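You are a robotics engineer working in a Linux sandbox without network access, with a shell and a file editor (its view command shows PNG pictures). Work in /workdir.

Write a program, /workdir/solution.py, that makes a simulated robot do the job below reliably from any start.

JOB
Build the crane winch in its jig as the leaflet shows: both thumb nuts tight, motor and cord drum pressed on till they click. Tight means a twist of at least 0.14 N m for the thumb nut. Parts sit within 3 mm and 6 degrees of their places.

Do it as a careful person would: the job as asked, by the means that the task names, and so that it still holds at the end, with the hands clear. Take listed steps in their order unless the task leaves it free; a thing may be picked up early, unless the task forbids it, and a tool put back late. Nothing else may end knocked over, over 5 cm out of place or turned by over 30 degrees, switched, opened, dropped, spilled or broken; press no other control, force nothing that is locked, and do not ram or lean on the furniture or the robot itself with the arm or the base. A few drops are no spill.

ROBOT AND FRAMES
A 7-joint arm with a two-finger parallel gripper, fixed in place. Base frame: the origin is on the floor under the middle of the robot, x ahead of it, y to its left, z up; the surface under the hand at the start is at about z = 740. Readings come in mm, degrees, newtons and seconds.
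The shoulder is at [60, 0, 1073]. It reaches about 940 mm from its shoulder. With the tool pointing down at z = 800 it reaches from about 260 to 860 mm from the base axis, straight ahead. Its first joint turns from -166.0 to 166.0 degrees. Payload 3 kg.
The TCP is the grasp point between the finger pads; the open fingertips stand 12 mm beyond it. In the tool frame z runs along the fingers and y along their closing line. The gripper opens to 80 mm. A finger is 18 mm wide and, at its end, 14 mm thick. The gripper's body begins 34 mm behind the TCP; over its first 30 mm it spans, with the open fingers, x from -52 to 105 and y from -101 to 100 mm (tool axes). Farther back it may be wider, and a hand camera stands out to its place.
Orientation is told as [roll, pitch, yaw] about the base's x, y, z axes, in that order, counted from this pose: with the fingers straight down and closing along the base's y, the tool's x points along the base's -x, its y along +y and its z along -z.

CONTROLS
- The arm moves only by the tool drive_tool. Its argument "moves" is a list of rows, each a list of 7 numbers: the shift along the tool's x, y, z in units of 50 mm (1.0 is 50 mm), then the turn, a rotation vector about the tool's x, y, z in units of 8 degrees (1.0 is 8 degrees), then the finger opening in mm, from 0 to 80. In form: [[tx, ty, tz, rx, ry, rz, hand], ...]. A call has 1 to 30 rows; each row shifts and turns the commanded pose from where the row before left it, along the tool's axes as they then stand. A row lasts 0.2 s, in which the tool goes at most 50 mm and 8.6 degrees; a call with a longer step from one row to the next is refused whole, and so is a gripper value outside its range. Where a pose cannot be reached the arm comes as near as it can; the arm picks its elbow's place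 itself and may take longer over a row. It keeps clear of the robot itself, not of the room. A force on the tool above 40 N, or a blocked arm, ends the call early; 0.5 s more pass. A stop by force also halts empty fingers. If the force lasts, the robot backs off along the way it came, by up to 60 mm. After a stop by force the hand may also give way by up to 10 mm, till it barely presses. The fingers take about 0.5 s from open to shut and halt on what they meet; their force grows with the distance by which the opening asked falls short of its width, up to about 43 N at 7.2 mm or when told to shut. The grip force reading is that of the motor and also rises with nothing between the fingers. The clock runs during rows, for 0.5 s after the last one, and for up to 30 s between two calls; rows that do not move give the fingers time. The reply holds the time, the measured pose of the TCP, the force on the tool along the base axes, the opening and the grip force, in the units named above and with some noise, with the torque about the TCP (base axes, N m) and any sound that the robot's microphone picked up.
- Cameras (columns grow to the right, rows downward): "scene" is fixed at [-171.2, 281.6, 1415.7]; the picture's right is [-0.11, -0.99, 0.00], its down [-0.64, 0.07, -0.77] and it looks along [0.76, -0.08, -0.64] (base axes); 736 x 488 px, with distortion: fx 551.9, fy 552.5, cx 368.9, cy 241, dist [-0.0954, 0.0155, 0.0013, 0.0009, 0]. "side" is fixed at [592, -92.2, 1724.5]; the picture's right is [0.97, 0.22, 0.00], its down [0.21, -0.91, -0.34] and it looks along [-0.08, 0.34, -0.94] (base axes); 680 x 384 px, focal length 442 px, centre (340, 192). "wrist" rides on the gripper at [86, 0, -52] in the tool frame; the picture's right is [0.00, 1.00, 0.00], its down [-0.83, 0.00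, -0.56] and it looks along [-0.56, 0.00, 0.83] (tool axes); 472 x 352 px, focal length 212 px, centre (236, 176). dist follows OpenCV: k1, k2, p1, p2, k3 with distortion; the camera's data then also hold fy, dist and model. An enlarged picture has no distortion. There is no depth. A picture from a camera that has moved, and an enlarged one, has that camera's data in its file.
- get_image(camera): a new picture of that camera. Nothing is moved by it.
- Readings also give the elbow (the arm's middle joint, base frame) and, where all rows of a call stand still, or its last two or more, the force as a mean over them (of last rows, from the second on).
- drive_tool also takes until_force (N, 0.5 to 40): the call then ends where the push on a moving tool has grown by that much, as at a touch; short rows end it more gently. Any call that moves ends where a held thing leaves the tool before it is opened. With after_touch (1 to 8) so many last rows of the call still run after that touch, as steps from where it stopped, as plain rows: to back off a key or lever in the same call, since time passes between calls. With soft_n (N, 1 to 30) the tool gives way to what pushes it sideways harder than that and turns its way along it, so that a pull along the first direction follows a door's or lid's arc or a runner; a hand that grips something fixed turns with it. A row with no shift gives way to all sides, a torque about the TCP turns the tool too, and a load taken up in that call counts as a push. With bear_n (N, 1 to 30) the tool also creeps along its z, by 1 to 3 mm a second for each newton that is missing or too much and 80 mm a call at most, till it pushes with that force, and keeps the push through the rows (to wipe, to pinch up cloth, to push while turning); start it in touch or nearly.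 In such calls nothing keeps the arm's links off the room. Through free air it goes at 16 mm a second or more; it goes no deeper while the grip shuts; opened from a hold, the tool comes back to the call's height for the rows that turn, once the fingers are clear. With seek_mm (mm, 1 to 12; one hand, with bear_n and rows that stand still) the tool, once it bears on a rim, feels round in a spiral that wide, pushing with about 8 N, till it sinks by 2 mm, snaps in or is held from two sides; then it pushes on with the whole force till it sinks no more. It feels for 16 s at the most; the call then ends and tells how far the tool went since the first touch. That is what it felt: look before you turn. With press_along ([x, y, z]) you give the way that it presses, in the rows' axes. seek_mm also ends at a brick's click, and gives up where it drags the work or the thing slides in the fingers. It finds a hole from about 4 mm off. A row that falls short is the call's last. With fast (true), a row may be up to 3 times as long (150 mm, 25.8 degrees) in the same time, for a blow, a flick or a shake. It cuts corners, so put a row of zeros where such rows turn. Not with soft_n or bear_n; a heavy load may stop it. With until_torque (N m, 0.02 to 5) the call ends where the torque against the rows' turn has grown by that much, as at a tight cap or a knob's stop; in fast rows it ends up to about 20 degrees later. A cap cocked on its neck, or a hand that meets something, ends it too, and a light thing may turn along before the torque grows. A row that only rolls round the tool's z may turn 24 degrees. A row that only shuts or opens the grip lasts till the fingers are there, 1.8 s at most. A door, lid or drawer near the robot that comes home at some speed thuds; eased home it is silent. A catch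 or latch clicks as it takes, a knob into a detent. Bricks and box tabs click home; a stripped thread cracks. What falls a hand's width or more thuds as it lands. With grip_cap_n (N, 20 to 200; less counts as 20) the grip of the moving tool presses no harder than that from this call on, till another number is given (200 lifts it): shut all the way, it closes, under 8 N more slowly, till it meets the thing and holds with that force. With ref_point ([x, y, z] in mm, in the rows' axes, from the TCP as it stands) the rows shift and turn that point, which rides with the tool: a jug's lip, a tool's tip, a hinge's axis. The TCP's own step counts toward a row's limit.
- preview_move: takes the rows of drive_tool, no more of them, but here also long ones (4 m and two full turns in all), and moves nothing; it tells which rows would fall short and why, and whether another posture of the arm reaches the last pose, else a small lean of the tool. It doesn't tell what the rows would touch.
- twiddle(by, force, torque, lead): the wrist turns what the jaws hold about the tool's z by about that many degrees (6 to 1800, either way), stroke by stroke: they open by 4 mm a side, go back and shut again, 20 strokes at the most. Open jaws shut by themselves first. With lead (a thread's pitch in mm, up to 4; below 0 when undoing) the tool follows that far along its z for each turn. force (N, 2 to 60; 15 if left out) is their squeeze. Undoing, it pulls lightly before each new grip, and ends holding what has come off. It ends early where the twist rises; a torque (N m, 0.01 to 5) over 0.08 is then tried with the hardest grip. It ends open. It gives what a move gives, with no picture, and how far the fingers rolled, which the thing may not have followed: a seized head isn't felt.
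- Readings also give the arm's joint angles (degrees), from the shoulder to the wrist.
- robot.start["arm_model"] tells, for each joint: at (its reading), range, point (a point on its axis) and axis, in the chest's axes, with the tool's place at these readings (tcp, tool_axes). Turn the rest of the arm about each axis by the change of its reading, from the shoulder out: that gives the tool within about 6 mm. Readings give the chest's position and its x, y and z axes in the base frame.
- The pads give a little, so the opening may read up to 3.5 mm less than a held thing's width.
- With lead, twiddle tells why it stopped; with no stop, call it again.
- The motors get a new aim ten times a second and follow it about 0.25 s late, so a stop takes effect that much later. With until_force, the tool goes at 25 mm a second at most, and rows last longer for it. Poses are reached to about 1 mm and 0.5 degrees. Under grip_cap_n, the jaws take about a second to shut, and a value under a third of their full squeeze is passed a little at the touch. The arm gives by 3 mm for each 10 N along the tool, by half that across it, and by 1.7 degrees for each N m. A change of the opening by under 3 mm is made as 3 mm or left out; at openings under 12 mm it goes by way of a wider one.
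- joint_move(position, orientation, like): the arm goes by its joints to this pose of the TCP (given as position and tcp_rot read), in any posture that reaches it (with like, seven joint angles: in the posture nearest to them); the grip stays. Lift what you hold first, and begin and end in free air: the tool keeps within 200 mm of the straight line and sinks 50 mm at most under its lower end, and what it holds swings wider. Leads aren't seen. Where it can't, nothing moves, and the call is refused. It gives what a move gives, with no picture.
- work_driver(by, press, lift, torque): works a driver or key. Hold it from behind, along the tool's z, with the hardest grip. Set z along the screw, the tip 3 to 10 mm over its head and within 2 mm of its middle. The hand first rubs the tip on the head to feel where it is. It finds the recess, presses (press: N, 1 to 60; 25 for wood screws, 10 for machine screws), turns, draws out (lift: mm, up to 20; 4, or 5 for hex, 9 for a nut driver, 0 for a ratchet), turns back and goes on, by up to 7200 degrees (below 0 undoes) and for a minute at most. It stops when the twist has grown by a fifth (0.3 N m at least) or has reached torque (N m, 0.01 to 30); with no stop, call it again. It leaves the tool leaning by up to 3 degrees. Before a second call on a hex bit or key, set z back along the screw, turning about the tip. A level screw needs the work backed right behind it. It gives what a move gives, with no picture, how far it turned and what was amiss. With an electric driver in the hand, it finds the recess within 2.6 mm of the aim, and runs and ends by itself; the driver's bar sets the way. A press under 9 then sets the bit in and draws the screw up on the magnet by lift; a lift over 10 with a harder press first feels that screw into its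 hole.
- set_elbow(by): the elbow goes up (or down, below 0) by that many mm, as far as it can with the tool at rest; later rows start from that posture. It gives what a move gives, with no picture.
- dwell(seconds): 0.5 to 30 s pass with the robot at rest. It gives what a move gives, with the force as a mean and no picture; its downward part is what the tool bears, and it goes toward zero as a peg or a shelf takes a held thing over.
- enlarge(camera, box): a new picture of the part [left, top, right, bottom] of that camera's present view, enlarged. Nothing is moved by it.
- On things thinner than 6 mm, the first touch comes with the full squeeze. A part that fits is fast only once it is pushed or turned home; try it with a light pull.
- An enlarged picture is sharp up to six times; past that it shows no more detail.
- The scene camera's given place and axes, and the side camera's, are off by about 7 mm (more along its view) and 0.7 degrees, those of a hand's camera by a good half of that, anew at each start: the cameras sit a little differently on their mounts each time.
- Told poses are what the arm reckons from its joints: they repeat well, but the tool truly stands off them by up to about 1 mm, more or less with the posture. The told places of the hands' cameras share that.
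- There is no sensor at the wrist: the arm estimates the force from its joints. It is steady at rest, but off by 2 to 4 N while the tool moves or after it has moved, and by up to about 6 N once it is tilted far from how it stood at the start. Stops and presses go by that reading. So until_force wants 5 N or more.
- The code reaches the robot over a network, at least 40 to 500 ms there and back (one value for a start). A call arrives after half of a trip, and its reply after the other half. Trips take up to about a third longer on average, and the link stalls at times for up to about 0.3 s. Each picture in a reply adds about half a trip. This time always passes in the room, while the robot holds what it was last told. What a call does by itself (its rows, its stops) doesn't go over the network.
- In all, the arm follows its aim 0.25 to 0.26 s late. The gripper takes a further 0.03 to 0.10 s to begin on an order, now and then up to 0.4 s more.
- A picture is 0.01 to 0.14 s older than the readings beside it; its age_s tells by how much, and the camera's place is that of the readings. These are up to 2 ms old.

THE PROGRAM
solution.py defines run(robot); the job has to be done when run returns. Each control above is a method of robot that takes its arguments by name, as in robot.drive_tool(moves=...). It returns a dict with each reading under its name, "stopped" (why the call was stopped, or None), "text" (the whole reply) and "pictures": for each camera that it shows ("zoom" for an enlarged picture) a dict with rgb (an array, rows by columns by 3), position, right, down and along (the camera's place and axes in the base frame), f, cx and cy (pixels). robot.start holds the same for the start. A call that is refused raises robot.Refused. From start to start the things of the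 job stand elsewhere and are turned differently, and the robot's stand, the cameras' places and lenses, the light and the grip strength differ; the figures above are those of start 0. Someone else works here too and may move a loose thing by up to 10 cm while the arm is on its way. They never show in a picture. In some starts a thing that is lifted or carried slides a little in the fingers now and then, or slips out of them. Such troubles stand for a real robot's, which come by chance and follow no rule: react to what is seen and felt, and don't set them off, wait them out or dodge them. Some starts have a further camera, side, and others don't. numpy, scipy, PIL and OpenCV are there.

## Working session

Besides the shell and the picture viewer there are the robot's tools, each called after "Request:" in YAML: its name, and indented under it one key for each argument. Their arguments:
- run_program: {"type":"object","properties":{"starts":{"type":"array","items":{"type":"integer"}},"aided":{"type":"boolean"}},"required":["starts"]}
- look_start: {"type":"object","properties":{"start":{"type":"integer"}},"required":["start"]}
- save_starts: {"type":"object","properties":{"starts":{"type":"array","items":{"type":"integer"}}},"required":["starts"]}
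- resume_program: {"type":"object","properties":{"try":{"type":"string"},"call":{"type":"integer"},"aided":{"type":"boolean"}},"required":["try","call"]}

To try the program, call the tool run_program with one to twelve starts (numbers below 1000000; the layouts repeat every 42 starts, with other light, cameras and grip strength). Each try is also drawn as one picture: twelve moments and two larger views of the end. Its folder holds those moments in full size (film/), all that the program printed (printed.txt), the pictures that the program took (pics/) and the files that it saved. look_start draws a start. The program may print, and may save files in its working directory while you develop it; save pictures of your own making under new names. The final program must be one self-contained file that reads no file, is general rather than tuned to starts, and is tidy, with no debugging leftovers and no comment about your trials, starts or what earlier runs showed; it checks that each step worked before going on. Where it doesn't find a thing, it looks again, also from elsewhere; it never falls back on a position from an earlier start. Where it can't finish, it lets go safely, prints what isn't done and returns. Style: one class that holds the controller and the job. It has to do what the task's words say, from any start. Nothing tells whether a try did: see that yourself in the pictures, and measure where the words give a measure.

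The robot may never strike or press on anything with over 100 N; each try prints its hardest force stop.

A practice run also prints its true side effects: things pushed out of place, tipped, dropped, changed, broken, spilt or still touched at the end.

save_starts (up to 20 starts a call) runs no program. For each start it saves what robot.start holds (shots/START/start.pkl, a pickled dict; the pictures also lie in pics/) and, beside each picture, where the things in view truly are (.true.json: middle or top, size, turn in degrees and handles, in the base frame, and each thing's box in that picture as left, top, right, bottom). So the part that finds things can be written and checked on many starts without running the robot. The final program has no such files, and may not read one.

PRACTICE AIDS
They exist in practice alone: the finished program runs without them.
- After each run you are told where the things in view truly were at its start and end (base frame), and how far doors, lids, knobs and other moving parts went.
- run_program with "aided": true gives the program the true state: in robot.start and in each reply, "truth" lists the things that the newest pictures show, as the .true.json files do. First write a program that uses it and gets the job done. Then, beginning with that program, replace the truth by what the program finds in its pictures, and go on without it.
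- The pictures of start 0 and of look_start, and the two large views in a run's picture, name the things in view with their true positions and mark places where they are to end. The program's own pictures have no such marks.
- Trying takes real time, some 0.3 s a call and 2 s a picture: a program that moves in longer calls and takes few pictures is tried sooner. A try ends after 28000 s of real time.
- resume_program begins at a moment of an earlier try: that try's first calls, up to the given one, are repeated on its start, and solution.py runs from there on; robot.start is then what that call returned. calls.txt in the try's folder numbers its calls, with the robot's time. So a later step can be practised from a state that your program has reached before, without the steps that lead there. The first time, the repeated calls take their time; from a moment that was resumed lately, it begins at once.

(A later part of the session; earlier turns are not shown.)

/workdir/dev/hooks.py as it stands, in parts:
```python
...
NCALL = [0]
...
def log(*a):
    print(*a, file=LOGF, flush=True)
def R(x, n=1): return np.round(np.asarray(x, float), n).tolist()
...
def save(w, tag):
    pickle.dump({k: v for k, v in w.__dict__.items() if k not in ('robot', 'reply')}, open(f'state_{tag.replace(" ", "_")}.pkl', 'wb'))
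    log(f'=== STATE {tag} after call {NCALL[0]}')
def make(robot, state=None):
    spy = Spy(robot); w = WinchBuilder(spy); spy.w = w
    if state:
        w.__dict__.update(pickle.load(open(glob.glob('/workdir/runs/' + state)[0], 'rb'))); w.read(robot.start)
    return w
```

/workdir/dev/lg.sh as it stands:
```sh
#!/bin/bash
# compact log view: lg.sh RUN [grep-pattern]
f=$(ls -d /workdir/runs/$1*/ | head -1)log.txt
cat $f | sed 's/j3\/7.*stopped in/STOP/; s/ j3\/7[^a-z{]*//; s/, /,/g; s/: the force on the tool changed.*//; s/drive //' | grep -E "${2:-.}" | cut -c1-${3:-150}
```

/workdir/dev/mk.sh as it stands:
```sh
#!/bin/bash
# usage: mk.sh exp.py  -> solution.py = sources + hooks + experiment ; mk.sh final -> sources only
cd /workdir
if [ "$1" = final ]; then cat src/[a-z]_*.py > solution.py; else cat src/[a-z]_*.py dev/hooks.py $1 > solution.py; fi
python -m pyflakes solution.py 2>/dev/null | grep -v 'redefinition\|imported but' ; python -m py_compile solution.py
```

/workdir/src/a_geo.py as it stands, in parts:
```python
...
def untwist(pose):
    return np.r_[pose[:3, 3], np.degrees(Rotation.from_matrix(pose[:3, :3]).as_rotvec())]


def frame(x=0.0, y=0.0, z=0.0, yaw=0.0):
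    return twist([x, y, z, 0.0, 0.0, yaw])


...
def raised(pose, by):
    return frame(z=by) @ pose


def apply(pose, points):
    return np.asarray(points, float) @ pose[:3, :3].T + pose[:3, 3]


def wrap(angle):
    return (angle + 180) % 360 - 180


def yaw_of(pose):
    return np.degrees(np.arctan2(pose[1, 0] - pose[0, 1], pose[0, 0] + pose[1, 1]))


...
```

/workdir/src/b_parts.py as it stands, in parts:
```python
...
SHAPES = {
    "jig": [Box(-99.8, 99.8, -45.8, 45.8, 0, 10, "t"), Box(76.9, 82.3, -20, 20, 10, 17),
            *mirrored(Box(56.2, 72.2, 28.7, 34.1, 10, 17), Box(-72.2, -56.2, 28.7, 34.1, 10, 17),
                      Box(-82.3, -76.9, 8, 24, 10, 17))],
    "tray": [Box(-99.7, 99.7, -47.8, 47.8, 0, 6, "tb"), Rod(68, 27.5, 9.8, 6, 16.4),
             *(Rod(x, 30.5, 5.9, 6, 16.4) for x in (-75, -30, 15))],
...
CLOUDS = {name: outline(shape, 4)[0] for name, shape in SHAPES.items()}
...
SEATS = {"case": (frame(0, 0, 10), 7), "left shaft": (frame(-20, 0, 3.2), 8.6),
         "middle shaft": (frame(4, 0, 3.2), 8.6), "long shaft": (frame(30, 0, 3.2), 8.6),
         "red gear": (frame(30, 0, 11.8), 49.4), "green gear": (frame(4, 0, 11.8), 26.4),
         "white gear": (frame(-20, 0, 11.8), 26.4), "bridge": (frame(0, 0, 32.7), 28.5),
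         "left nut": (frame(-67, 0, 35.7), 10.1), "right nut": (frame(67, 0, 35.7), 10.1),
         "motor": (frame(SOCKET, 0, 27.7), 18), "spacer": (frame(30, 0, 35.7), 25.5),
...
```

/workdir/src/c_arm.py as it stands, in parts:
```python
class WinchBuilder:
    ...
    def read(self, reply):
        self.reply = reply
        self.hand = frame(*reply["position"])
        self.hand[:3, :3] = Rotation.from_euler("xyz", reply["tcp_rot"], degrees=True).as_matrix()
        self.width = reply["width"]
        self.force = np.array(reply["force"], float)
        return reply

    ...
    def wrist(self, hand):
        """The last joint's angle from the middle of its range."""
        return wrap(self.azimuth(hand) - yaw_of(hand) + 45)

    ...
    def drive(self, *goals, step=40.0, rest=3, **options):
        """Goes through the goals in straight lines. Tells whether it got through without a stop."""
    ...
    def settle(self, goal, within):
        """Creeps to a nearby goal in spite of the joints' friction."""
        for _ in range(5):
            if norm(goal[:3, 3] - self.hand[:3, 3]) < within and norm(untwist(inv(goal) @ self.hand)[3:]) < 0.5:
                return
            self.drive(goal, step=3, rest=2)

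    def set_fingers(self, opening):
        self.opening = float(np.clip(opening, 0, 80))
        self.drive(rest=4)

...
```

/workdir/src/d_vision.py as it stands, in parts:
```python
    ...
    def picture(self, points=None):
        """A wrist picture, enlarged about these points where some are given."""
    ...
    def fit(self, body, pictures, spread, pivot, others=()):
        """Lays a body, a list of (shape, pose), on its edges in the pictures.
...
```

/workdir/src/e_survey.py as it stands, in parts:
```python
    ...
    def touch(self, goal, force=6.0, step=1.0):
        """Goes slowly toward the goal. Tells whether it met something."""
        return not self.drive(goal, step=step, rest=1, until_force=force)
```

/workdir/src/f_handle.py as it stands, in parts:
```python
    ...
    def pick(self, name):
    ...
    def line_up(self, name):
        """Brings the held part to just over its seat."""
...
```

```bash
cd /workdir; cat > dev/x.py <<'EOF'
def run(robot):
    w=make(robot,'017_start7/state_on_nut.pkl'); NCALL[0]=248
    w.held=None; w.opening=30; w.pose['right nut']=w.seat('right nut')
    w.built=[n for n in list(SEATS)[:8]]+['right nut']
    w.drive(raised(w.hand,45),step=12)
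    name='left nut'
    w.pick(name)
    seat=w.line_up(name)
    def err(): log('  ERR',R(untwist(inv(seat)@w.hand@w.in_hand),2))
    err()
    w.touch(raised(seat,-4)@inv(w.in_hand)); err(); save(w,'on left')
    w.held=None; w.set_fingers(28)
    for k in range(6):
        H=w.seat(name)@frame(0,0,11.3+12,0)
        if abs(w.wrist(H))>100: H=H@frame(yaw=180)
        w.drive(H,step=3); w.settle(H,.5)
        r=w.read(w.robot.twiddle(by=720,lead=0.8 if k==0 else 0.1,torque=0.2))
        pose=w.seat(name)@frame(z=max(0,5.9-1.6*(k+1)))
        w.fit([(SHAPES[name],pose)],[w.picture(apply(pose,CLOUDS[name]))],(.3,.3,2,0,0,6),pose)
        if r['stopped']: break
    save(w,'left twiddled')
    H=w.seat(name)@frame(0,0,11.3+12,17)
    if abs(w.wrist(H))>100: H=H@frame(yaw=180)
    w.drive(H); H=raised(H,-4.3); w.drive(H,step=3)
    out=[]
    def rec(): out.append((round(float(wrap(yaw_of(w.hand)-yaw_of(H))),1),w.reply['torque'][2],w.reply.get('sound') or w.reply['stopped'] or ''))
    def turn(d): w.read(w.robot.drive_tool(moves=[[0,0,0,0,0,d/8,w.opening]]+[[0,0,0,0,0,0,w.opening]]*2)); rec()
    rec(); turn(2); turn(2)
    pose=w.seat(name)
    w.fit([(SHAPES[name],pose)],[w.picture(apply(pose,CLOUDS[name]))],(.3,.3,1,0,0,6),pose)
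    w.set_fingers(0); rec()
    for k in range(10): turn(3)
    w.set_fingers(28); rec()
    w.fit([(SHAPES[name],pose)],[w.picture(apply(pose,CLOUDS[name]))],(.3,.3,1,0,0,6),pose)
    log(out)
    w.drive(raised(w.hand,45),step=12); w.pose[name]=pose; w.built.append(name)
    save(w,'nuts')
EOF
dev/mk.sh dev/x.py
```

```text
(no output)
```

Request:
resume_program:
  try: "017_start7"
  call: 248

```text
start 7: the program ran to its end; ended at 933 s after 71 calls; force stops 0; side effects: none; picture: runs/019_start7/film.png
truly, at the start (base frame, mm): winch case middle [85.0, 537.0, 763.0], turned -27.0 degrees; long shaft middle [493.0, 589.0, 775.0], turned -168.0 degrees; short shaft middle [537.0, 598.0, 763.0], turned -168.0 degrees; short shaft middle [581.0, 608.0, 763.0], turned -168.0 degrees; red gear middle [577.0, 556.0, 756.0], turned -168.0 degrees; green gear middle [641.0, 569.0, 756.0], turned -168.0 degrees; white gear middle [514.0, 542.0, 756.0], turned -168.0 degrees; bridge plate middle [91.0, 356.0, 746.0], turned 17.0 degrees; spacer middle [261.0, 286.0, 744.0], turned 25.0 degrees; thumb nut middle [397.0, 415.0, 747.0], turned -114.0 degrees; thumb nut middle [387.0, 294.0, 747.0], turned -129.0 degrees; winch motor middle [634.0, 616.0, 766.0], turned 12.0 degrees; cord drum middle [303.0, 378.0, 752.0], turned -99.0 degrees; centre column middle [-200.0, 517.0, 801.0], turned 0.0 degrees; top knob middle [-215.0, 362.0, 755.0], turned 0.0 degrees; collar middle [-205.0, 432.0, 744.0], turned 180.0 degrees
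truly, at the end (base frame, mm): winch case middle [325.0, 517.0, 773.0], turned 0.0 degrees; long shaft middle [360.0, 517.0, 782.0], turned -162.0 degrees; short shaft middle [334.0, 517.0, 770.0], turned -168.0 degrees; short shaft middle [310.0, 517.0, 771.0], turned -144.0 degrees; red gear middle [360.0, 517.0, 772.0], turned -150.0 degrees; green gear middle [334.0, 517.0, 772.0], turned 149.0 degrees; white gear middle [310.0, 517.0, 772.0], turned -150.0 degrees; bridge plate middle [330.0, 517.0, 789.0], turned 0.0 degrees; spacer middle [261.0, 286.0, 744.0], turned 25.0 degrees; thumb nut middle [263.0, 517.0, 793.0], turned -101.0 degrees; thumb nut middle [397.0, 517.0, 793.0], turned 146.0 degrees; winch motor middle [633.0, 617.0, 766.0], turned 12.0 degrees; cord drum middle [303.0, 378.0, 752.0], turned -99.0 degrees; leaflet middle [219.0, 773.0, 873.0], turned -1.0 degrees; gear stand middle [572.0, 577.0, 749.0], turned 12.0 degrees
```

```bash
cd /workdir; dev/lg.sh 019 '.' 200 | tail -52 | cut -c1-200; tail -3 runs/019*/log.txt | cut -c1-700
```

```text
#275 t721 n4  p [-65.25,-0.57,69.4] [0.0,0.0,-179.9] F [0.3,-0.9,0.2] w 28.1
#276 t722 n4  p [-65.05,0.23,68.5] [0.0,0.0,-179.9] F [0.2,0.0,1.4] w 28.1
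#277 t762 twidd n0 {'by': 720,'lead': 0.1,'torque': 0.2} p [-66.15,-0.78,67.7] [0.3,0.6,-0.7] F [-0.9,0.6,0.9] w 30.8{'fingers rolled': 720.0,'strokes': 5}
    TEXT mean force: [-1.18,0.23,0.66] | torque: [-0.08,-0.28,0.11] | fingers rolled: 720.0 | strokes: 5
   fit12 left nut q=0.43 d [-0.03,-0.15,-1.26,0.0,-0.0,-1.17] at [-65.09,-0.2,46.97] -1.1 tilt 0.1
#279 t769 n27  p [-64.95,0.43,67.6] [0.1,-0.1,180.1] F [1.6,-0.5,1.2] w 27.8
#280 t770 n4  p [-64.65,0.43,68.3] [0.1,-0.1,180.1] F [1.6,-0.2,2.0] w 27.8
#281 t772 n4  p [-64.75,-1.07,69.4] [-0.3,-0.4,180.1] F [0.5,-0.6,1.9] w 27.8
#282 t773 n4  p [-65.85,0.02,68.6] [0.1,-0.1,180.1] F [0.4,-1.0,0.7] w 27.8
#283 t774 n4  p [-64.45,-0.37,68.8] [0.1,-0.1,180.1] F [-0.2,-0.4,0.8] w 27.8
#284 t776 n4  p [-65.25,0.53,68.7] [0.1,-0.1,180.1] F [-0.1,-0.4,1.3] w 27.8
#285 t816 twidd n0 {'by': 720,'lead': 0.1,'torque': 0.2} p [-67.05,0.22,67.4] [-0.2,0.1,-0.4] F [1.0,-1.7,0.9] w 29.8{'fingers rolled': 720.0,'strokes': 5}
    TEXT mean force: [0.65,-1.29,0.71] | torque: [0.23,0.05,0.06] | fingers rolled: 720.0 | strokes: 5
   fit13 left nut q=0.33 d [-0.07,0.23,-1.37,-0.0,-0.0,-14.19] at [-65.13,0.18,45.26] -14.2 tilt 0.1
#287 t822 n27  p [-64.25,0.03,69.7] [0.0,0.1,179.8] F [0.4,-1.1,0.1] w 29.8
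#288 t824 n4  p [-65.45,0.02,69.0] [0.0,-0.4,-179.8] F [0.6,-1.0,0.9] w 29.8
#289 t887 twidd n0 {'by': 720,'lead': 0.1,'torque': 0.2} p [-66.25,-0.38,68.7] [-0.9,0.0,-74.5] F [-0.3,-0.5,1.2] w 29.7{'fingers rolled': 671.0,'strokes': 8}
    TEXT mean force: [-0.11,-0.79,0.89] | torque: [-0.06,-0.11,0.25] | fingers rolled: 671.0 | strokes: 8
   fit14 left nut q=0.09 d [-0.17,-0.06,0.34,0.0,-0.0,1.1] at [-65.23,-0.11,45.87] 1.1 tilt 0.1
#291 t888 n18  p [-66.15,-0.18,69.2] [-0.9,0.4,-96.5] F [0.6,-0.3,1.2] w 29.7{'out of reach,approached as far as the arm can': 'row 4 (row 4: joint 7 at its end (1 is at the shoulder); short by 1.0 mm
#292 t889 n14  p [-66.15,-0.08,69.2] [-1.0,0.4,-96.6] F [0.5,-0.4,1.3] w 29.7{'out of reach,approached as far as the arm can': 'row 1 (row 1: joint 7 at its end (1 is at the shoulder); short by 0.0 mm
#293 t890 n14  p [-66.05,-0.08,69.2] [-1.0,0.3,-96.6] F [0.5,-0.4,1.3] w 29.7{'out of reach,approached as far as the arm can': 'row 1 (row 1: joint 7 at its end (1 is at the shoulder); short by 0.0 mm
#294 t891 n14  p [-66.05,-0.18,69.2] [-1.0,0.3,-96.6] F [0.5,-0.4,1.3] w 29.7{'out of reach,approached as far as the arm can': 'row 1 (row 1: joint 7 at its end (1 is at the shoulder); short by 0.0 mm
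#295 t892 n14  p [-66.05,-0.08,69.2] [-1.0,0.3,-96.6] F [0.5,-0.4,1.3] w 29.7{'out of reach,approached as far as the arm can': 'row 1 (row 1: joint 7 at its end (1 is at the shoulder); short by 0.0 mm
#296 t892 n14  p [-66.05,-0.18,69.2] [-1.0,0.3,-96.6] F [0.5,-0.5,1.3] w 29.7{'out of reach,approached as far as the arm can': 'row 1 (row 1: joint 7 at its end (1 is at the shoulder); short by 0.0 mm
#297 t913 twidd n0 {'by': 720,'lead': 0.1,'torque': 0.2} p [-66.45,0.02,69.3] [-1.0,0.3,-96.5] F [0.6,-0.1,1.2] w 18.8the arm has no room for the strokes {'fingers rolled': 0.0,'strokes': 3}
    TEXT torque: [0.03,0.02,0.04] | fingers rolled: 0.0 | strokes: 3 | stopped: the arm has no room for the strokes
   fit15 left nut q=0.08 d [-0.2,0.01,0.99,0.0,-0.0,1.53] at [-65.26,-0.04,46.52] 1.6 tilt 0.1
=== STATE left twiddled after call 298
#299 t914 n30  p [-66.45,0.02,69.3] [-1.0,0.3,-96.5] F [0.6,-0.1,1.2] w 28.5{'out of reach,approached as far as the arm can': 'row 1 (row 1: joint 7 at its end (1 is at the shoulder); short by 0.0 mm 
#300 t915 n5  p [-66.45,0.02,69.3] [-1.0,0.3,-96.5] F [0.6,-0.1,1.2] w 28.5{'out of reach,approached as far as the arm can': 'row 1 (row 1: joint 7 at its end (1 is at the shoulder); short by 0.0 mm a
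#301 t916 n30  p [-66.45,0.02,69.3] [-1.0,0.3,-96.5] F [0.6,-0.1,1.2] w 28.5{'out of reach,approached as far as the arm can': 'row 1 (row 1: joint 7 at its end (1 is at the shoulder); short by 0.0 mm 
#302 t917 n5  p [-66.45,0.02,69.3] [-1.0,0.3,-96.5] F [0.6,0.0,1.2] w 28.5{'out of reach,approached as far as the arm can': 'row 1 (row 1: joint 7 at its end (1 is at the shoulder); short by 0.0 mm an
#303 t918 n3  p [-66.45,0.02,69.3] [-1.0,0.3,-96.5] F [0.6,0.0,1.2] w 28.5
#304 t919 n3  p [-66.45,0.02,69.3] [-1.0,0.3,-96.5] F [0.6,0.0,1.3] w 28.5
   fit16 left nut q=0.06 d [-0.04,-0.05,0.9,0.0,-0.0,-1.03] at [-65.1,-0.1,46.43] -1.0 tilt 0.1
#306 t921 n4  p [-66.45,0.02,69.3] [-1.0,0.3,-96.5] F [0.6,0.0,1.4] w 18.5
#307 t922 n3  p [-66.45,0.02,69.3] [-1.0,0.3,-96.5] F [0.6,-0.1,1.3] w 18.5{'out of reach,approached as far as the arm can': 'row 1 (row 1: joint 7 at its end (1 is at the shoulder); short by 0.0 mm a
#308 t923 n3  p [-66.45,0.02,69.3] [-1.0,0.3,-96.5] F [0.6,-0.1,1.3] w 18.5{'out of reach,approached as far as the arm can': 'row 1 (row 1: joint 7 at its end (1 is at the shoulder); short by 0.0 mm a
#309 t923 n3  p [-66.45,0.02,69.3] [-1.0,0.3,-96.5] F [0.6,-0.1,1.3] w 18.5{'out of reach,approached as far as the arm can': 'row 1 (row 1: joint 7 at its end (1 is at the shoulder); short by 0.0 mm a
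#310 t924 n3  p [-66.45,0.02,69.3] [-1.0,0.3,-96.5] F [0.6,0.0,1.3] w 18.5{'out of reach,approached as far as the arm can': 'row 1 (row 1: joint 7 at its end (1 is at the shoulder); short by 0.0 mm an
#311 t925 n3  p [-66.45,0.02,69.3] [-1.0,0.3,-96.5] F [0.6,-0.1,1.3] w 18.5{'out of reach,approached as far as the arm can': 'row 1 (row 1: joint 7 at its end (1 is at the shoulder); short by 0.0 mm a
#312 t926 n3  p [-66.45,0.02,69.3] [-1.0,0.3,-96.5] F [0.6,-0.1,1.3] w 18.5{'out of reach,approached as far as the arm can': 'row 1 (row 1: joint 7 at its end (1 is at the shoulder); short by 0.0 mm a
#313 t927 n3  p [-66.45,0.02,69.3] [-1.0,0.3,-96.5] F [0.6,-0.1,1.3] w 18.5{'out of reach,approached as far as the arm can': 'row 1 (row 1: joint 7 at its end (1 is at the shoulder); short by 0.0 mm a
#314 t927 n3  p [-66.45,0.02,69.3] [-1.0,0.3,-96.5] F [0.6,0.0,1.3] w 18.5{'out of reach,approached as far as the arm can': 'row 1 (row 1: joint 7 at its end (1 is at the shoulder); short by 0.0 mm an
#315 t928 n3  p [-66.45,0.02,69.3] [-1.0,0.3,-96.5] F [0.6,0.0,1.4] w 18.5{'out of reach,approached as far as the arm can': 'row 1 (row 1: joint 7 at its end (1 is at the shoulder); short by 0.0 mm an
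#316 t929 n3  p [-66.45,0.02,69.3] [-1.0,0.3,-96.5] F [0.6,-0.1,1.3] w 18.5{'out of reach,approached as far as the arm can': 'row 1 (row 1: joint 7 at its end (1 is at the shoulder); short by 0.0 mm a
#317 t931 n4  p [-66.45,0.02,69.3] [-1.0,0.3,-96.5] F [0.6,-0.1,1.4] w 28.5
   fit17 left nut q=0.06 d [-0.03,-0.06,0.94,0.0,-0.0,-0.72] at [-65.09,-0.11,46.47] -0.7 tilt 0.1
[(-113.5,0.04,''),(-113.5,0.02,''),(-113.5,0.03,''),(-113.5,0.03,''),(-113.5,0.04,''),(-113.5,0.05,''),(-113.5,0.04,''),(-113.5,0.04,''),(-113.5,0.05,''),(-113.5,0.04,''),(-113.5,0.05,''),(-113.5,0.05
#319 t933 n8  p [-68.26,1.32,114.2] [-0.9,0.4,-96.0] F [0.9,-1.5,0.8] w 28.5
=== STATE nuts after call 319
[(-113.5, 0.04, ''), (-113.5, 0.02, ''), (-113.5, 0.03, ''), (-113.5, 0.03, ''), (-113.5, 0.04, ''), (-113.5, 0.05, ''), (-113.5, 0.04, ''), (-113.5, 0.04, ''), (-113.5, 0.05, ''), (-113.5, 0.04, ''), (-113.5, 0.05, ''), (-113.5, 0.05, ''), (-113.5, 0.05, ''), (-113.5, 0.06, ''), (-113.5, 0.03, '')]
#319 t933 drive n8  p [-68.26, 1.32, 114.2] [-0.9, 0.4, -96.0] F [0.9, -1.5, 0.8] w 28.5 j3/7 -85.4 118.9  
=== STATE nuts after call 319
```

```bash
cd /workdir; for r in 011 012 014 015; do echo "== $r"; sed -n '/^def run/,$p' runs/$r*/solution.py | head -32; cut -c1-300 runs/$r*/printed.txt | head -14; done; ls -la --time-style=full-iso runs/019*/ | awk '{print $7,$9}' | head -8
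```

```text
== 011
def run(robot):
    w=make(robot,'010_start7/state_long_shaft.pkl'); NCALL[0]=131
    for name in list(SEATS)[4:8]:
        w.pick(name)
        seat=w.line_up(name)
        log('  ERR',R(untwist(inv(seat)@w.hand@w.in_hand),2),'inhand',R(untwist(w.in_hand),2))
        save(w,'over '+name)
        t=w.touch(raised(seat,-4)@inv(w.in_hand))
        e=untwist(inv(seat)@w.hand@w.in_hand); log('  ERR',t,R(e,2))
        if e[2]>2:
            w.read(w.robot.drive_tool(moves=[[0,0,0,0,0,0,0]]*3,bear_n=8,seek_mm=3,press_along=list(map(float,-w.hand[2,:3]*TOOL_AXES[:3]))))
            e=untwist(inv(seat)@w.hand@w.in_hand); log('  ERR',t,R(e,2))
            if e[2]>2:
                t=w.touch(raised(w.hand,-e[2]-4))
                e=untwist(inv(seat)@w.hand@w.in_hand); log('  ERR',t,R(e,2))
                if e[2]>2: return
        w.let_go(); verify(w,name); save(w,name)
== 012
def run(robot):
    w=make(robot,'010_start7/state_long_shaft.pkl'); NCALL[0]=131
    w.opening=80
    for name in ('red gear','green gear','white gear','motor'):
        P=w.pose[name]
        for yaw,pitch,dx,z in ((180,30,10,62),(150,30,45,75),(90,0,0,50),(0,0,-10,45)):
            H=w.floor@frame(*apply(inv(w.floor),P[:3,3]),yaw)@frame(dx,0,z)@lean(pitch)
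            if w.strain(H)==np.inf or w.clearance(H,80,w.obstacles())<4: continue
            w.travel(H)
            pic=w.picture(w.points_of(name))
            w.fit([(SHAPES[name],P)],[pic],(2,2,.5,0,0,0),P,w.scenery(['tray',*w.on_tray],but=[name]))
== 014
def run(robot):
    w=make(robot,'013_start7/state_over_green_gear.pkl'); NCALL[0]=175
    name='green gear'; seat=w.seat(name)
    def err(): 
        e=untwist(inv(seat)@w.hand@w.in_hand); log('  ERR',R(e,2),w.reply['torque']); return e
    err()
    for k in range(6):
        P=w.hand@w.in_hand
        G=P@frame(yaw=5,z=-0.5)@inv(w.in_hand)
        w.drive(G,rest=2); err()
    w.touch(raised(w.hand,-10)); err()
    w.let_go(); w.built.append(name)
    for yaw in (90,135):
        w.opening=80
        w.travel(w.floor@frame(15,0,0,yaw)@frame(-45,0,75)@lean(-15))
        w.fit(w.scenery(['red gear']),[w.picture(apply(seat,[(0,0,0),(26,0,0),(0,0,20)]))],(1,1,1,0,0,4),w.pose['red gear'])
== 015
def run(robot):
    w=make(robot,'013_start7/state_red_gear.pkl'); NCALL[0]=157
    def err(G): return R(np.r_[w.hand[:3,3]-G[:3,3],untwist(w.hand@inv(G))[3:]],2)
    for yaw,pitch,x in ((120,0,0),(180,20,30),(45,0,-60)):
        G=w.floor@frame(x,0,130,yaw)@lean(pitch)
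        w.travel(raised(G,10)); w.drive(G,step=2); print('first',err(G))
        for k in range(4):
            w.drive(raised(G,5),G,step=1.7); print('  cyc',err(G))
        w.drive(raised(G,-2),step=1); print('  -2 ',err(raised(G,-2)))
        w.drive(raised(w.hand,-3),step=1); print('  -5 ',err(raised(G,-5)))
first [-0.65, 0.14, 0.0, -0.16, -0.32, -0.3]
  cyc [-0.05, -0.36, 0.3, 0.04, 0.14, -0.0]
  cyc [0.45, 0.04, 0.1, 0.04, 0.14, -0.0]
  cyc [0.15, 0.34, -0.2, 0.04, 0.14, -0.0]
  cyc [-0.15, 0.24, -0.2, -0.26, -0.15, -0.0]
  -2  [0.15, -0.46, -0.6, 0.12, 0.19, -0.0]
  -5  [0.05, -0.46, -0.6, 0.12, 0.19, -0.0]
first [0.65, -0.41, 0.8, 0.19, -0.2, -0.13]
  cyc [-0.55, -0.01, -0.5, -0.19, 0.2, 0.33]
  cyc [-0.15, -0.01, -0.3, -0.09, 0.2, -0.13]
  cyc [-0.35, -0.01, -0.2, 0.19, -0.2, -0.13]
  cyc [0.15, 0.39, 0.3, -0.09, 0.2, 0.37]
  -2  [0.15, -0.01, 0.3, 0.19, -0.2, -0.13]
  -5  [0.15, -0.11, -0.4, 0.19, -0.2, -0.13]
 
00:21:12.279575666 .
00:07:08.687613551 ..
00:00:00.000000000 calls.txt
00:09:44.003606576 f001.jpg
00:09:44.012287938 f001.pkl
00:09:49.265280799 f002.jpg
00:09:49.271670916 f002.pkl
```

```bash
cd /workdir; grep -E '^#' runs/019*/log.txt | head -30 | sed 's/, /,/g' | cut -c1-170; tail -5 runs/019*/calls.txt | cut -c1-200; nproc; free -g
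```

```text
#249 t640 drive n8  p [66.65,-0.65,112.2] [-0.1,0.1,-163.1] F [0.7,-0.6,0.4] w 30.7 j3/7 34.3 -121.6  
#250 t644 drive n13  p [66.43,-103.95,54.4] [0.1,-0.2,150.2] F [0.1,-0.7,0.4] w 35.8 j3/7 23.4 -81.6  
#252 t646 drive n6  p [67.82,-102.54,40.9] [-0.1,0.2,140.7] F [0.0,-0.6,0.8] w 35.8 j3/7 20.0 -71.9  
#253 t648 drive n9 {'until_force': 10} p [67.72,-101.54,19.5] [-0.1,0.2,140.7] F [0.8,-0.6,0.8] w 35.8 j3/7 18.1 -70.4  
#255 t651 drive n4  p [67.72,-101.54,19.4] [-0.1,0.2,140.7] F [0.9,-0.6,0.8] w 18.8 j3/7 18.1 -70.4  
#256 t653 drive n11  p [68.02,-101.34,44.1] [-0.1,0.2,140.7] F [0.3,-0.4,-0.1] w 18.8 j3/7 20.5 -71.9  
#258 t657 drive n14  p [-66.05,0.92,87.9] [-0.1,-0.2,179.6] F [1.0,-0.8,0.7] w 18.8 j3/7 32.6 -91.8  
#261 t660 drive n6  p [-65.25,-0.17,76.7] [0.0,0.5,180.1] F [1.4,-1.2,0.2] w 18.8 j3/7 31.1 -90.7  
#264 t662 drive n4  p [-65.35,-0.77,76.7] [-0.1,0.1,179.7] F [1.0,-1.1,1.5] w 18.8 j3/7 31.3 -90.9  
#265 t664 drive n19 {'until_force': 6.0} p [-66.05,-0.48,70.3] [-0.1,0.2,179.7] F [-0.3,-1.2,0.5] w 18.8 j3/7 30.7 -90.2 stopped in row 8: the force on the tool changed b
#266 t666 drive n4  p [-65.45,-1.58,70.3] [-0.1,0.2,179.7] F [-0.6,-1.9,1.1] w 27.8 j3/7 30.7 -90.3  
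#267 t667 drive n5  p [-65.25,0.93,69.2] [-0.1,-0.3,-179.9] F [0.9,-0.8,-0.1] w 27.8 j3/7 31.0 -91.1  
#268 t669 drive n4  p [-64.85,-0.67,68.7] [-0.1,-0.3,-179.9] F [0.4,-0.4,0.1] w 27.8 j3/7 30.9 -91.1  
#269 t670 drive n4  p [-65.65,0.12,68.5] [0.3,0.0,-179.9] F [1.1,-1.0,1.4] w 27.8 j3/7 30.7 -90.7  
#270 t672 drive n4  p [-64.75,-0.27,68.5] [-0.2,0.0,-179.9] F [0.0,-0.7,1.7] w 27.8 j3/7 30.7 -90.7  
#271 t712 twidd n0 {'by': 720,'lead': 0.8,'torque': 0.2} p [-66.85,-0.28,67.6] [-0.4,-0.6,-0.5] F [0.5,-0.7,1.2] w 31.1 j3/7 -7.4 65.5  {'fingers rolled': 720.0,'strokes'
#273 t718 drive n27  p [-64.55,0.33,69.2] [0.3,-0.4,-179.9] F [0.7,-1.2,0.6] w 28.1 j3/7 28.0 -93.4  
#274 t720 drive n4  p [-64.65,0.23,69.3] [0.0,0.0,-179.9] F [0.0,-0.8,0.4] w 28.1 j3/7 27.7 -93.0  
#275 t721 drive n4  p [-65.25,-0.57,69.4] [0.0,0.0,-179.9] F [0.3,-0.9,0.2] w 28.1 j3/7 27.8 -92.9  
#276 t722 drive n4  p [-65.05,0.23,68.5] [0.0,0.0,-179.9] F [0.2,0.0,1.4] w 28.1 j3/7 27.7 -92.8  
#277 t762 twidd n0 {'by': 720,'lead': 0.1,'torque': 0.2} p [-66.15,-0.78,67.7] [0.3,0.6,-0.7] F [-0.9,0.6,0.9] w 30.8 j3/7 -5.4 64.2  {'fingers rolled': 720.0,'strokes': 
#279 t769 drive n27  p [-64.95,0.43,67.6] [0.1,-0.1,180.1] F [1.6,-0.5,1.2] w 27.8 j3/7 28.4 -92.2  
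#280 t770 drive n4  p [-64.65,0.43,68.3] [0.1,-0.1,180.1] F [1.6,-0.2,2.0] w 27.8 j3/7 28.5 -92.3  
#281 t772 drive n4  p [-64.75,-1.07,69.4] [-0.3,-0.4,180.1] F [0.5,-0.6,1.9] w 27.8 j3/7 28.9 -92.8  
#282 t773 drive n4  p [-65.85,0.02,68.6] [0.1,-0.1,180.1] F [0.4,-1.0,0.7] w 27.8 j3/7 28.6 -92.2  
#283 t774 drive n4  p [-64.45,-0.37,68.8] [0.1,-0.1,180.1] F [-0.2,-0.4,0.8] w 27.8 j3/7 28.6 -92.3  
#284 t776 drive n4  p [-65.25,0.53,68.7] [0.1,-0.1,180.1] F [-0.1,-0.4,1.3] w 27.8 j3/7 28.6 -92.2  
#285 t816 twidd n0 {'by': 720,'lead': 0.1,'torque': 0.2} p [-67.05,0.22,67.4] [-0.2,0.1,-0.4] F [1.0,-1.7,0.9] w 29.8 j3/7 -6.9 64.3  {'fingers rolled': 720.0,'strokes': 
#287 t822 drive n27  p [-64.25,0.03,69.7] [0.0,0.1,179.8] F [0.4,-1.1,0.1] w 29.8 j3/7 27.6 -92.7  
#288 t824 drive n4  p [-65.45,0.02,69.0] [0.0,-0.4,-179.8] F [0.6,-1.0,0.9] w 29.8 j3/7 28.0 -93.4  
315 928.4 s drive_tool
316 929.2 s drive_tool
317 930.8 s drive_tool
318 930.9 s enlarge
319 933.4 s drive_tool
2
               total        used        free      shared  buff/cache   available
Mem:               3           0           3           0           0           3
Swap:              0           0           0
```

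```bash
cd /workdir; ls -la --time-style=full-iso runs/019*/ | awk '{print substr($7,1,8),$9}' | grep -v pkl | tr '\n' ' '; for r in 009 010 013 016 017; do ls -la --time-style=full-iso runs/$r*/ | awk '{print substr($7,1,8),$9}' | grep 'jpg\| \.$' | sed -n '1p;2p;$p' | tr '\n' ' '; tail -1 runs/$r*/calls.txt; done
```

```text
  00:21:12 . 00:07:08 .. 00:00:00 calls.txt 00:09:44 f001.jpg 00:09:49 f002.jpg 00:09:57 f003.jpg 00:09:57 f004.jpg 00:10:05 f005.jpg 00:10:05 f006.jpg 00:10:05 f007.jpg 00:10:11 f008.jpg 00:10:11 f009.jpg 00:10:11 f010.jpg 00:12:06 f011.jpg 00:14:04 f012.jpg 00:16:17 f013.jpg 00:19:03 f014.jpg 00:19:50 f015.jpg 00:19:58 f016.jpg 00:20:30 f017.jpg 00:21:12 film 00:00:00 film.png 00:20:32 log.txt 00:20:30 pics 00:07:09 printed.txt 00:07:08 solution.py 21:26:34 . 21:25:44 f001.jpg 21:26:16 f006.jpg 20 40.9 s enlarge
21:32:58 . 21:28:50 f001.jpg 21:32:44 f044.jpg 131 191.8 s enlarge
21:58:38 . 21:55:59 f001.jpg 21:57:44 f027.jpg 175 271.2 s drive_tool
22:10:29 . 22:06:06 f001.jpg 22:09:28 f052.jpg 239 376.7 s drive_tool
22:25:53 . 22:14:52 f001.jpg 22:25:26 f015.jpg 249 638.1 s enlarge
```

```bash
cd /workdir; cat > dev/x.py <<'EOF'
def run(robot):
    w=make(robot)
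    def go(rows,**k):
        w.read(w.robot.drive_tool(moves=[[x/50,y/50,z/50,0,0,r/8,80] for x,y,z,r in rows],**k)); return np.r_[w.hand[:3,3],w.reply['tcp_rot']]
    Z=[(0,0,0,0)]
    w.drive(frame(560,100,900,0)); p0=go(Z*3)
    def series(tag,rows,n,**k):
        a=np.array([go(rows,**k)-p0 for _ in range(n)]); print(tag,'mean',R(a.mean(0),2),'sd',R(a.std(0),2)); return a
    print(R(series('updown',[(0,0,-2.5,0)]*2+[(0,0,1,0)]*5+Z*3,8)[:,:3],1))
    series('updown rest8',[(0,0,-2.5,0)]*2+[(0,0,1,0)]*5+Z*8,6)
    a=[go([(0.3,0,0,0)]+Z*3)-p0 for _ in range(8)]; print('x .3 steps',R(np.array(a)[:,:3],1))
    a=[go([(0,0.3,0,0)]+Z*3)-p0 for _ in range(8)]; print('y .3 steps',R(np.array(a)[:,:3],1))
    a=[go([(0,0,1,0)]+Z*2)-p0 for _ in range(8)]; print('z 1 steps',R(np.array(a)[:,:3],1))
    for r,n in ((-24,4),(24,10),(-24,10),(24,10),(-24,6)):
        t=w.reply['t']; p=go([(0,0,0,r)]*n+Z); print('roll',r*n,R(p-p0),R(w.reply['t']-t),w.reply['joint angles'],w.reply["joints allow a turn about the tool's z of"])
    t=w.reply['t']; w.read(w.robot.set_elbow(by=200)); print(R(w.reply['t']-t),w.reply['text'])
EOF
dev/mk.sh dev/x.py
```

```text
(no output)
```

Request:
resume_program:
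  try: "009_start7"
  call: 1

```text
start 7: the program ran to its end; ended at 96 s after 46 calls; force stops 0; side effects: none; picture: runs/020_start7/film.png
truly, at the start (base frame, mm): winch case middle [85.0, 537.0, 763.0], turned -27.0 degrees; long shaft middle [493.0, 589.0, 775.0], turned -168.0 degrees; short shaft middle [537.0, 598.0, 763.0], turned -168.0 degrees; short shaft middle [581.0, 608.0, 763.0], turned -168.0 degrees; red gear middle [577.0, 556.0, 756.0], turned -168.0 degrees; green gear middle [641.0, 569.0, 756.0], turned -168.0 degrees; white gear middle [514.0, 542.0, 756.0], turned -168.0 degrees; bridge plate middle [91.0, 356.0, 746.0], turned 17.0 degrees; spacer middle [261.0, 286.0, 744.0], turned 25.0 degrees; thumb nut middle [397.0, 415.0, 747.0], turned -114.0 degrees; thumb nut middle [387.0, 294.0, 747.0], turned -129.0 degrees; winch motor middle [634.0, 616.0, 766.0], turned 12.0 degrees; cord drum middle [303.0, 378.0, 752.0], turned -99.0 degrees; centre column middle [-200.0, 517.0, 801.0], turned 0.0 degrees; top knob middle [-215.0, 362.0, 755.0], turned 0.0 degrees; collar middle [-205.0, 432.0, 744.0], turned 180.0 degrees
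truly, at the end (base frame, mm): winch case middle [85.0, 537.0, 763.0], turned -27.0 degrees; long shaft middle [493.0, 589.0, 775.0], turned -168.0 degrees; short shaft middle [537.0, 598.0, 763.0], turned -168.0 degrees; short shaft middle [581.0, 608.0, 763.0], turned -168.0 degrees; red gear middle [577.0, 556.0, 756.0], turned -168.0 degrees; green gear middle [641.0, 569.0, 756.0], turned -168.0 degrees; white gear middle [514.0, 542.0, 756.0], turned -168.0 degrees; bridge plate middle [91.0, 356.0, 746.0], turned 17.0 degrees; spacer middle [261.0, 286.0, 744.0], turned 25.0 degrees; thumb nut middle [397.0, 415.0, 747.0], turned -114.0 degrees; thumb nut middle [387.0, 294.0, 747.0], turned -129.0 degrees; winch motor middle [634.0, 616.0, 766.0], turned 12.0 degrees; cord drum middle [303.0, 378.0, 752.0], turned -99.0 degrees
updown mean [0.0, 0.17, 0.05, 0.0, 0.0, 0.0] sd [0.11, 0.1, 0.2, 0.0, 0.0, 0.0]
[[-0.1, 0.1, 0.0], [-0.1, 0.2, 0.0], [-0.2, 0.3, 0.0], [0.1, 0.0, 0.4], [0.0, 0.1, 0.3], [0.1, 0.2, -0.2], [0.1, 0.2, 0.1], [0.1, 0.3, -0.2]]
updown rest8 mean [0.08, 0.35, 0.22, 0.0, 0.0, 0.0] sd [0.11, 0.22, 0.18, 0.0, 0.0, 0.0]
x .3 steps [[0.0, 0.0, 0.2], [0.0, 0.0, 0.2], [0.1, 0.0, 0.2], [-1.7, 0.0, 0.1], [-1.7, 0.0, 0.2], [-1.7, 0.0, 0.2], [-1.7, 0.0, 0.2], [-2.5, 0.1, -0.3]]
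y .3 steps [[-2.5, 0.2, -0.3], [-2.5, 0.2, -0.3], [-2.3, 0.8, 0.0], [-2.3, 0.8, 0.0], [-2.9, 1.7, 0.0], [-2.9, 1.7, -0.1], [-2.2, 2.0, 0.0], [-2.2, 2.0, 0.0]]
z 1 steps [[-2.1, 2.1, -0.9], [-2.1, 2.1, -2.0], [-2.1, 2.1, -3.0], [-2.2, 2.3, -3.8], [-2.4, 2.2, -4.8], [-2.3, 2.0, -5.8], [-2.1, 2.1, -6.7], [-2.2, 2.3, -8.0]]
roll -96 [-2.5, 2.4, -8.4, -0.4, -0.5, 95.8] 1.6 [25.5, 10.4, -13.6, 135.9, 5.0, 33.9, -88.1] [240.0, -120.0]
roll 240 [-2.1, 2.8, -8.1, -0.4, 0.2, -144.0] 3.2 [87.4, 41.2, -76.0, 131.6, 54.9, 51.8, 118.4] [0.0, -360.0]
roll -240 [-2.4, 2.8, -7.8, -0.4, -0.5, 96.2] 2.8 [52.5, 13.3, -40.0, 135.5, 15.6, 35.0, -95.9] [240.0, -120.0]
roll 240 [-2.3, 2.7, -8.1, -0.4, 0.0, -144.3] 2.8 [87.5, 41.2, -76.0, 131.6, 54.7, 51.9, 118.8] [0.0, -360.0]
roll -144 [-2.2, 2.9, -7.7, 0.1, -0.2, 0.2] 1.9 [69.6, 19.0, -56.5, 134.7, 26.9, 37.5, -7.8] [150.0, -210.0]
1.1 t: 96.4
position: [558.0, 102.4, 890.4]
tcp_rot: [0.3, -0.2, 0.1]
force: [-0.3, -1.0, 0.4]
torque: [0.28, -0.13, 0.17]
width: 80.0
gripper_force: 0.1
joint angles: [60.9, 15.5, -48.1, 135.3, 20.3, 35.7, -2.9]
elbow: [181.1, 90.0, 1363.1]
out of reach, approached as far as the arm can: row 1
chest position: [-0.1, -0.1, 1072.9]
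chest axes: [[1.0, 0.0, 0.0], [0.0, 1.0, 0.0], [0.0, 0.0, 1.0]]
```

```bash
cd /workdir; cat runs/020*/printed.txt | head -0
```

```text
(no output)
```

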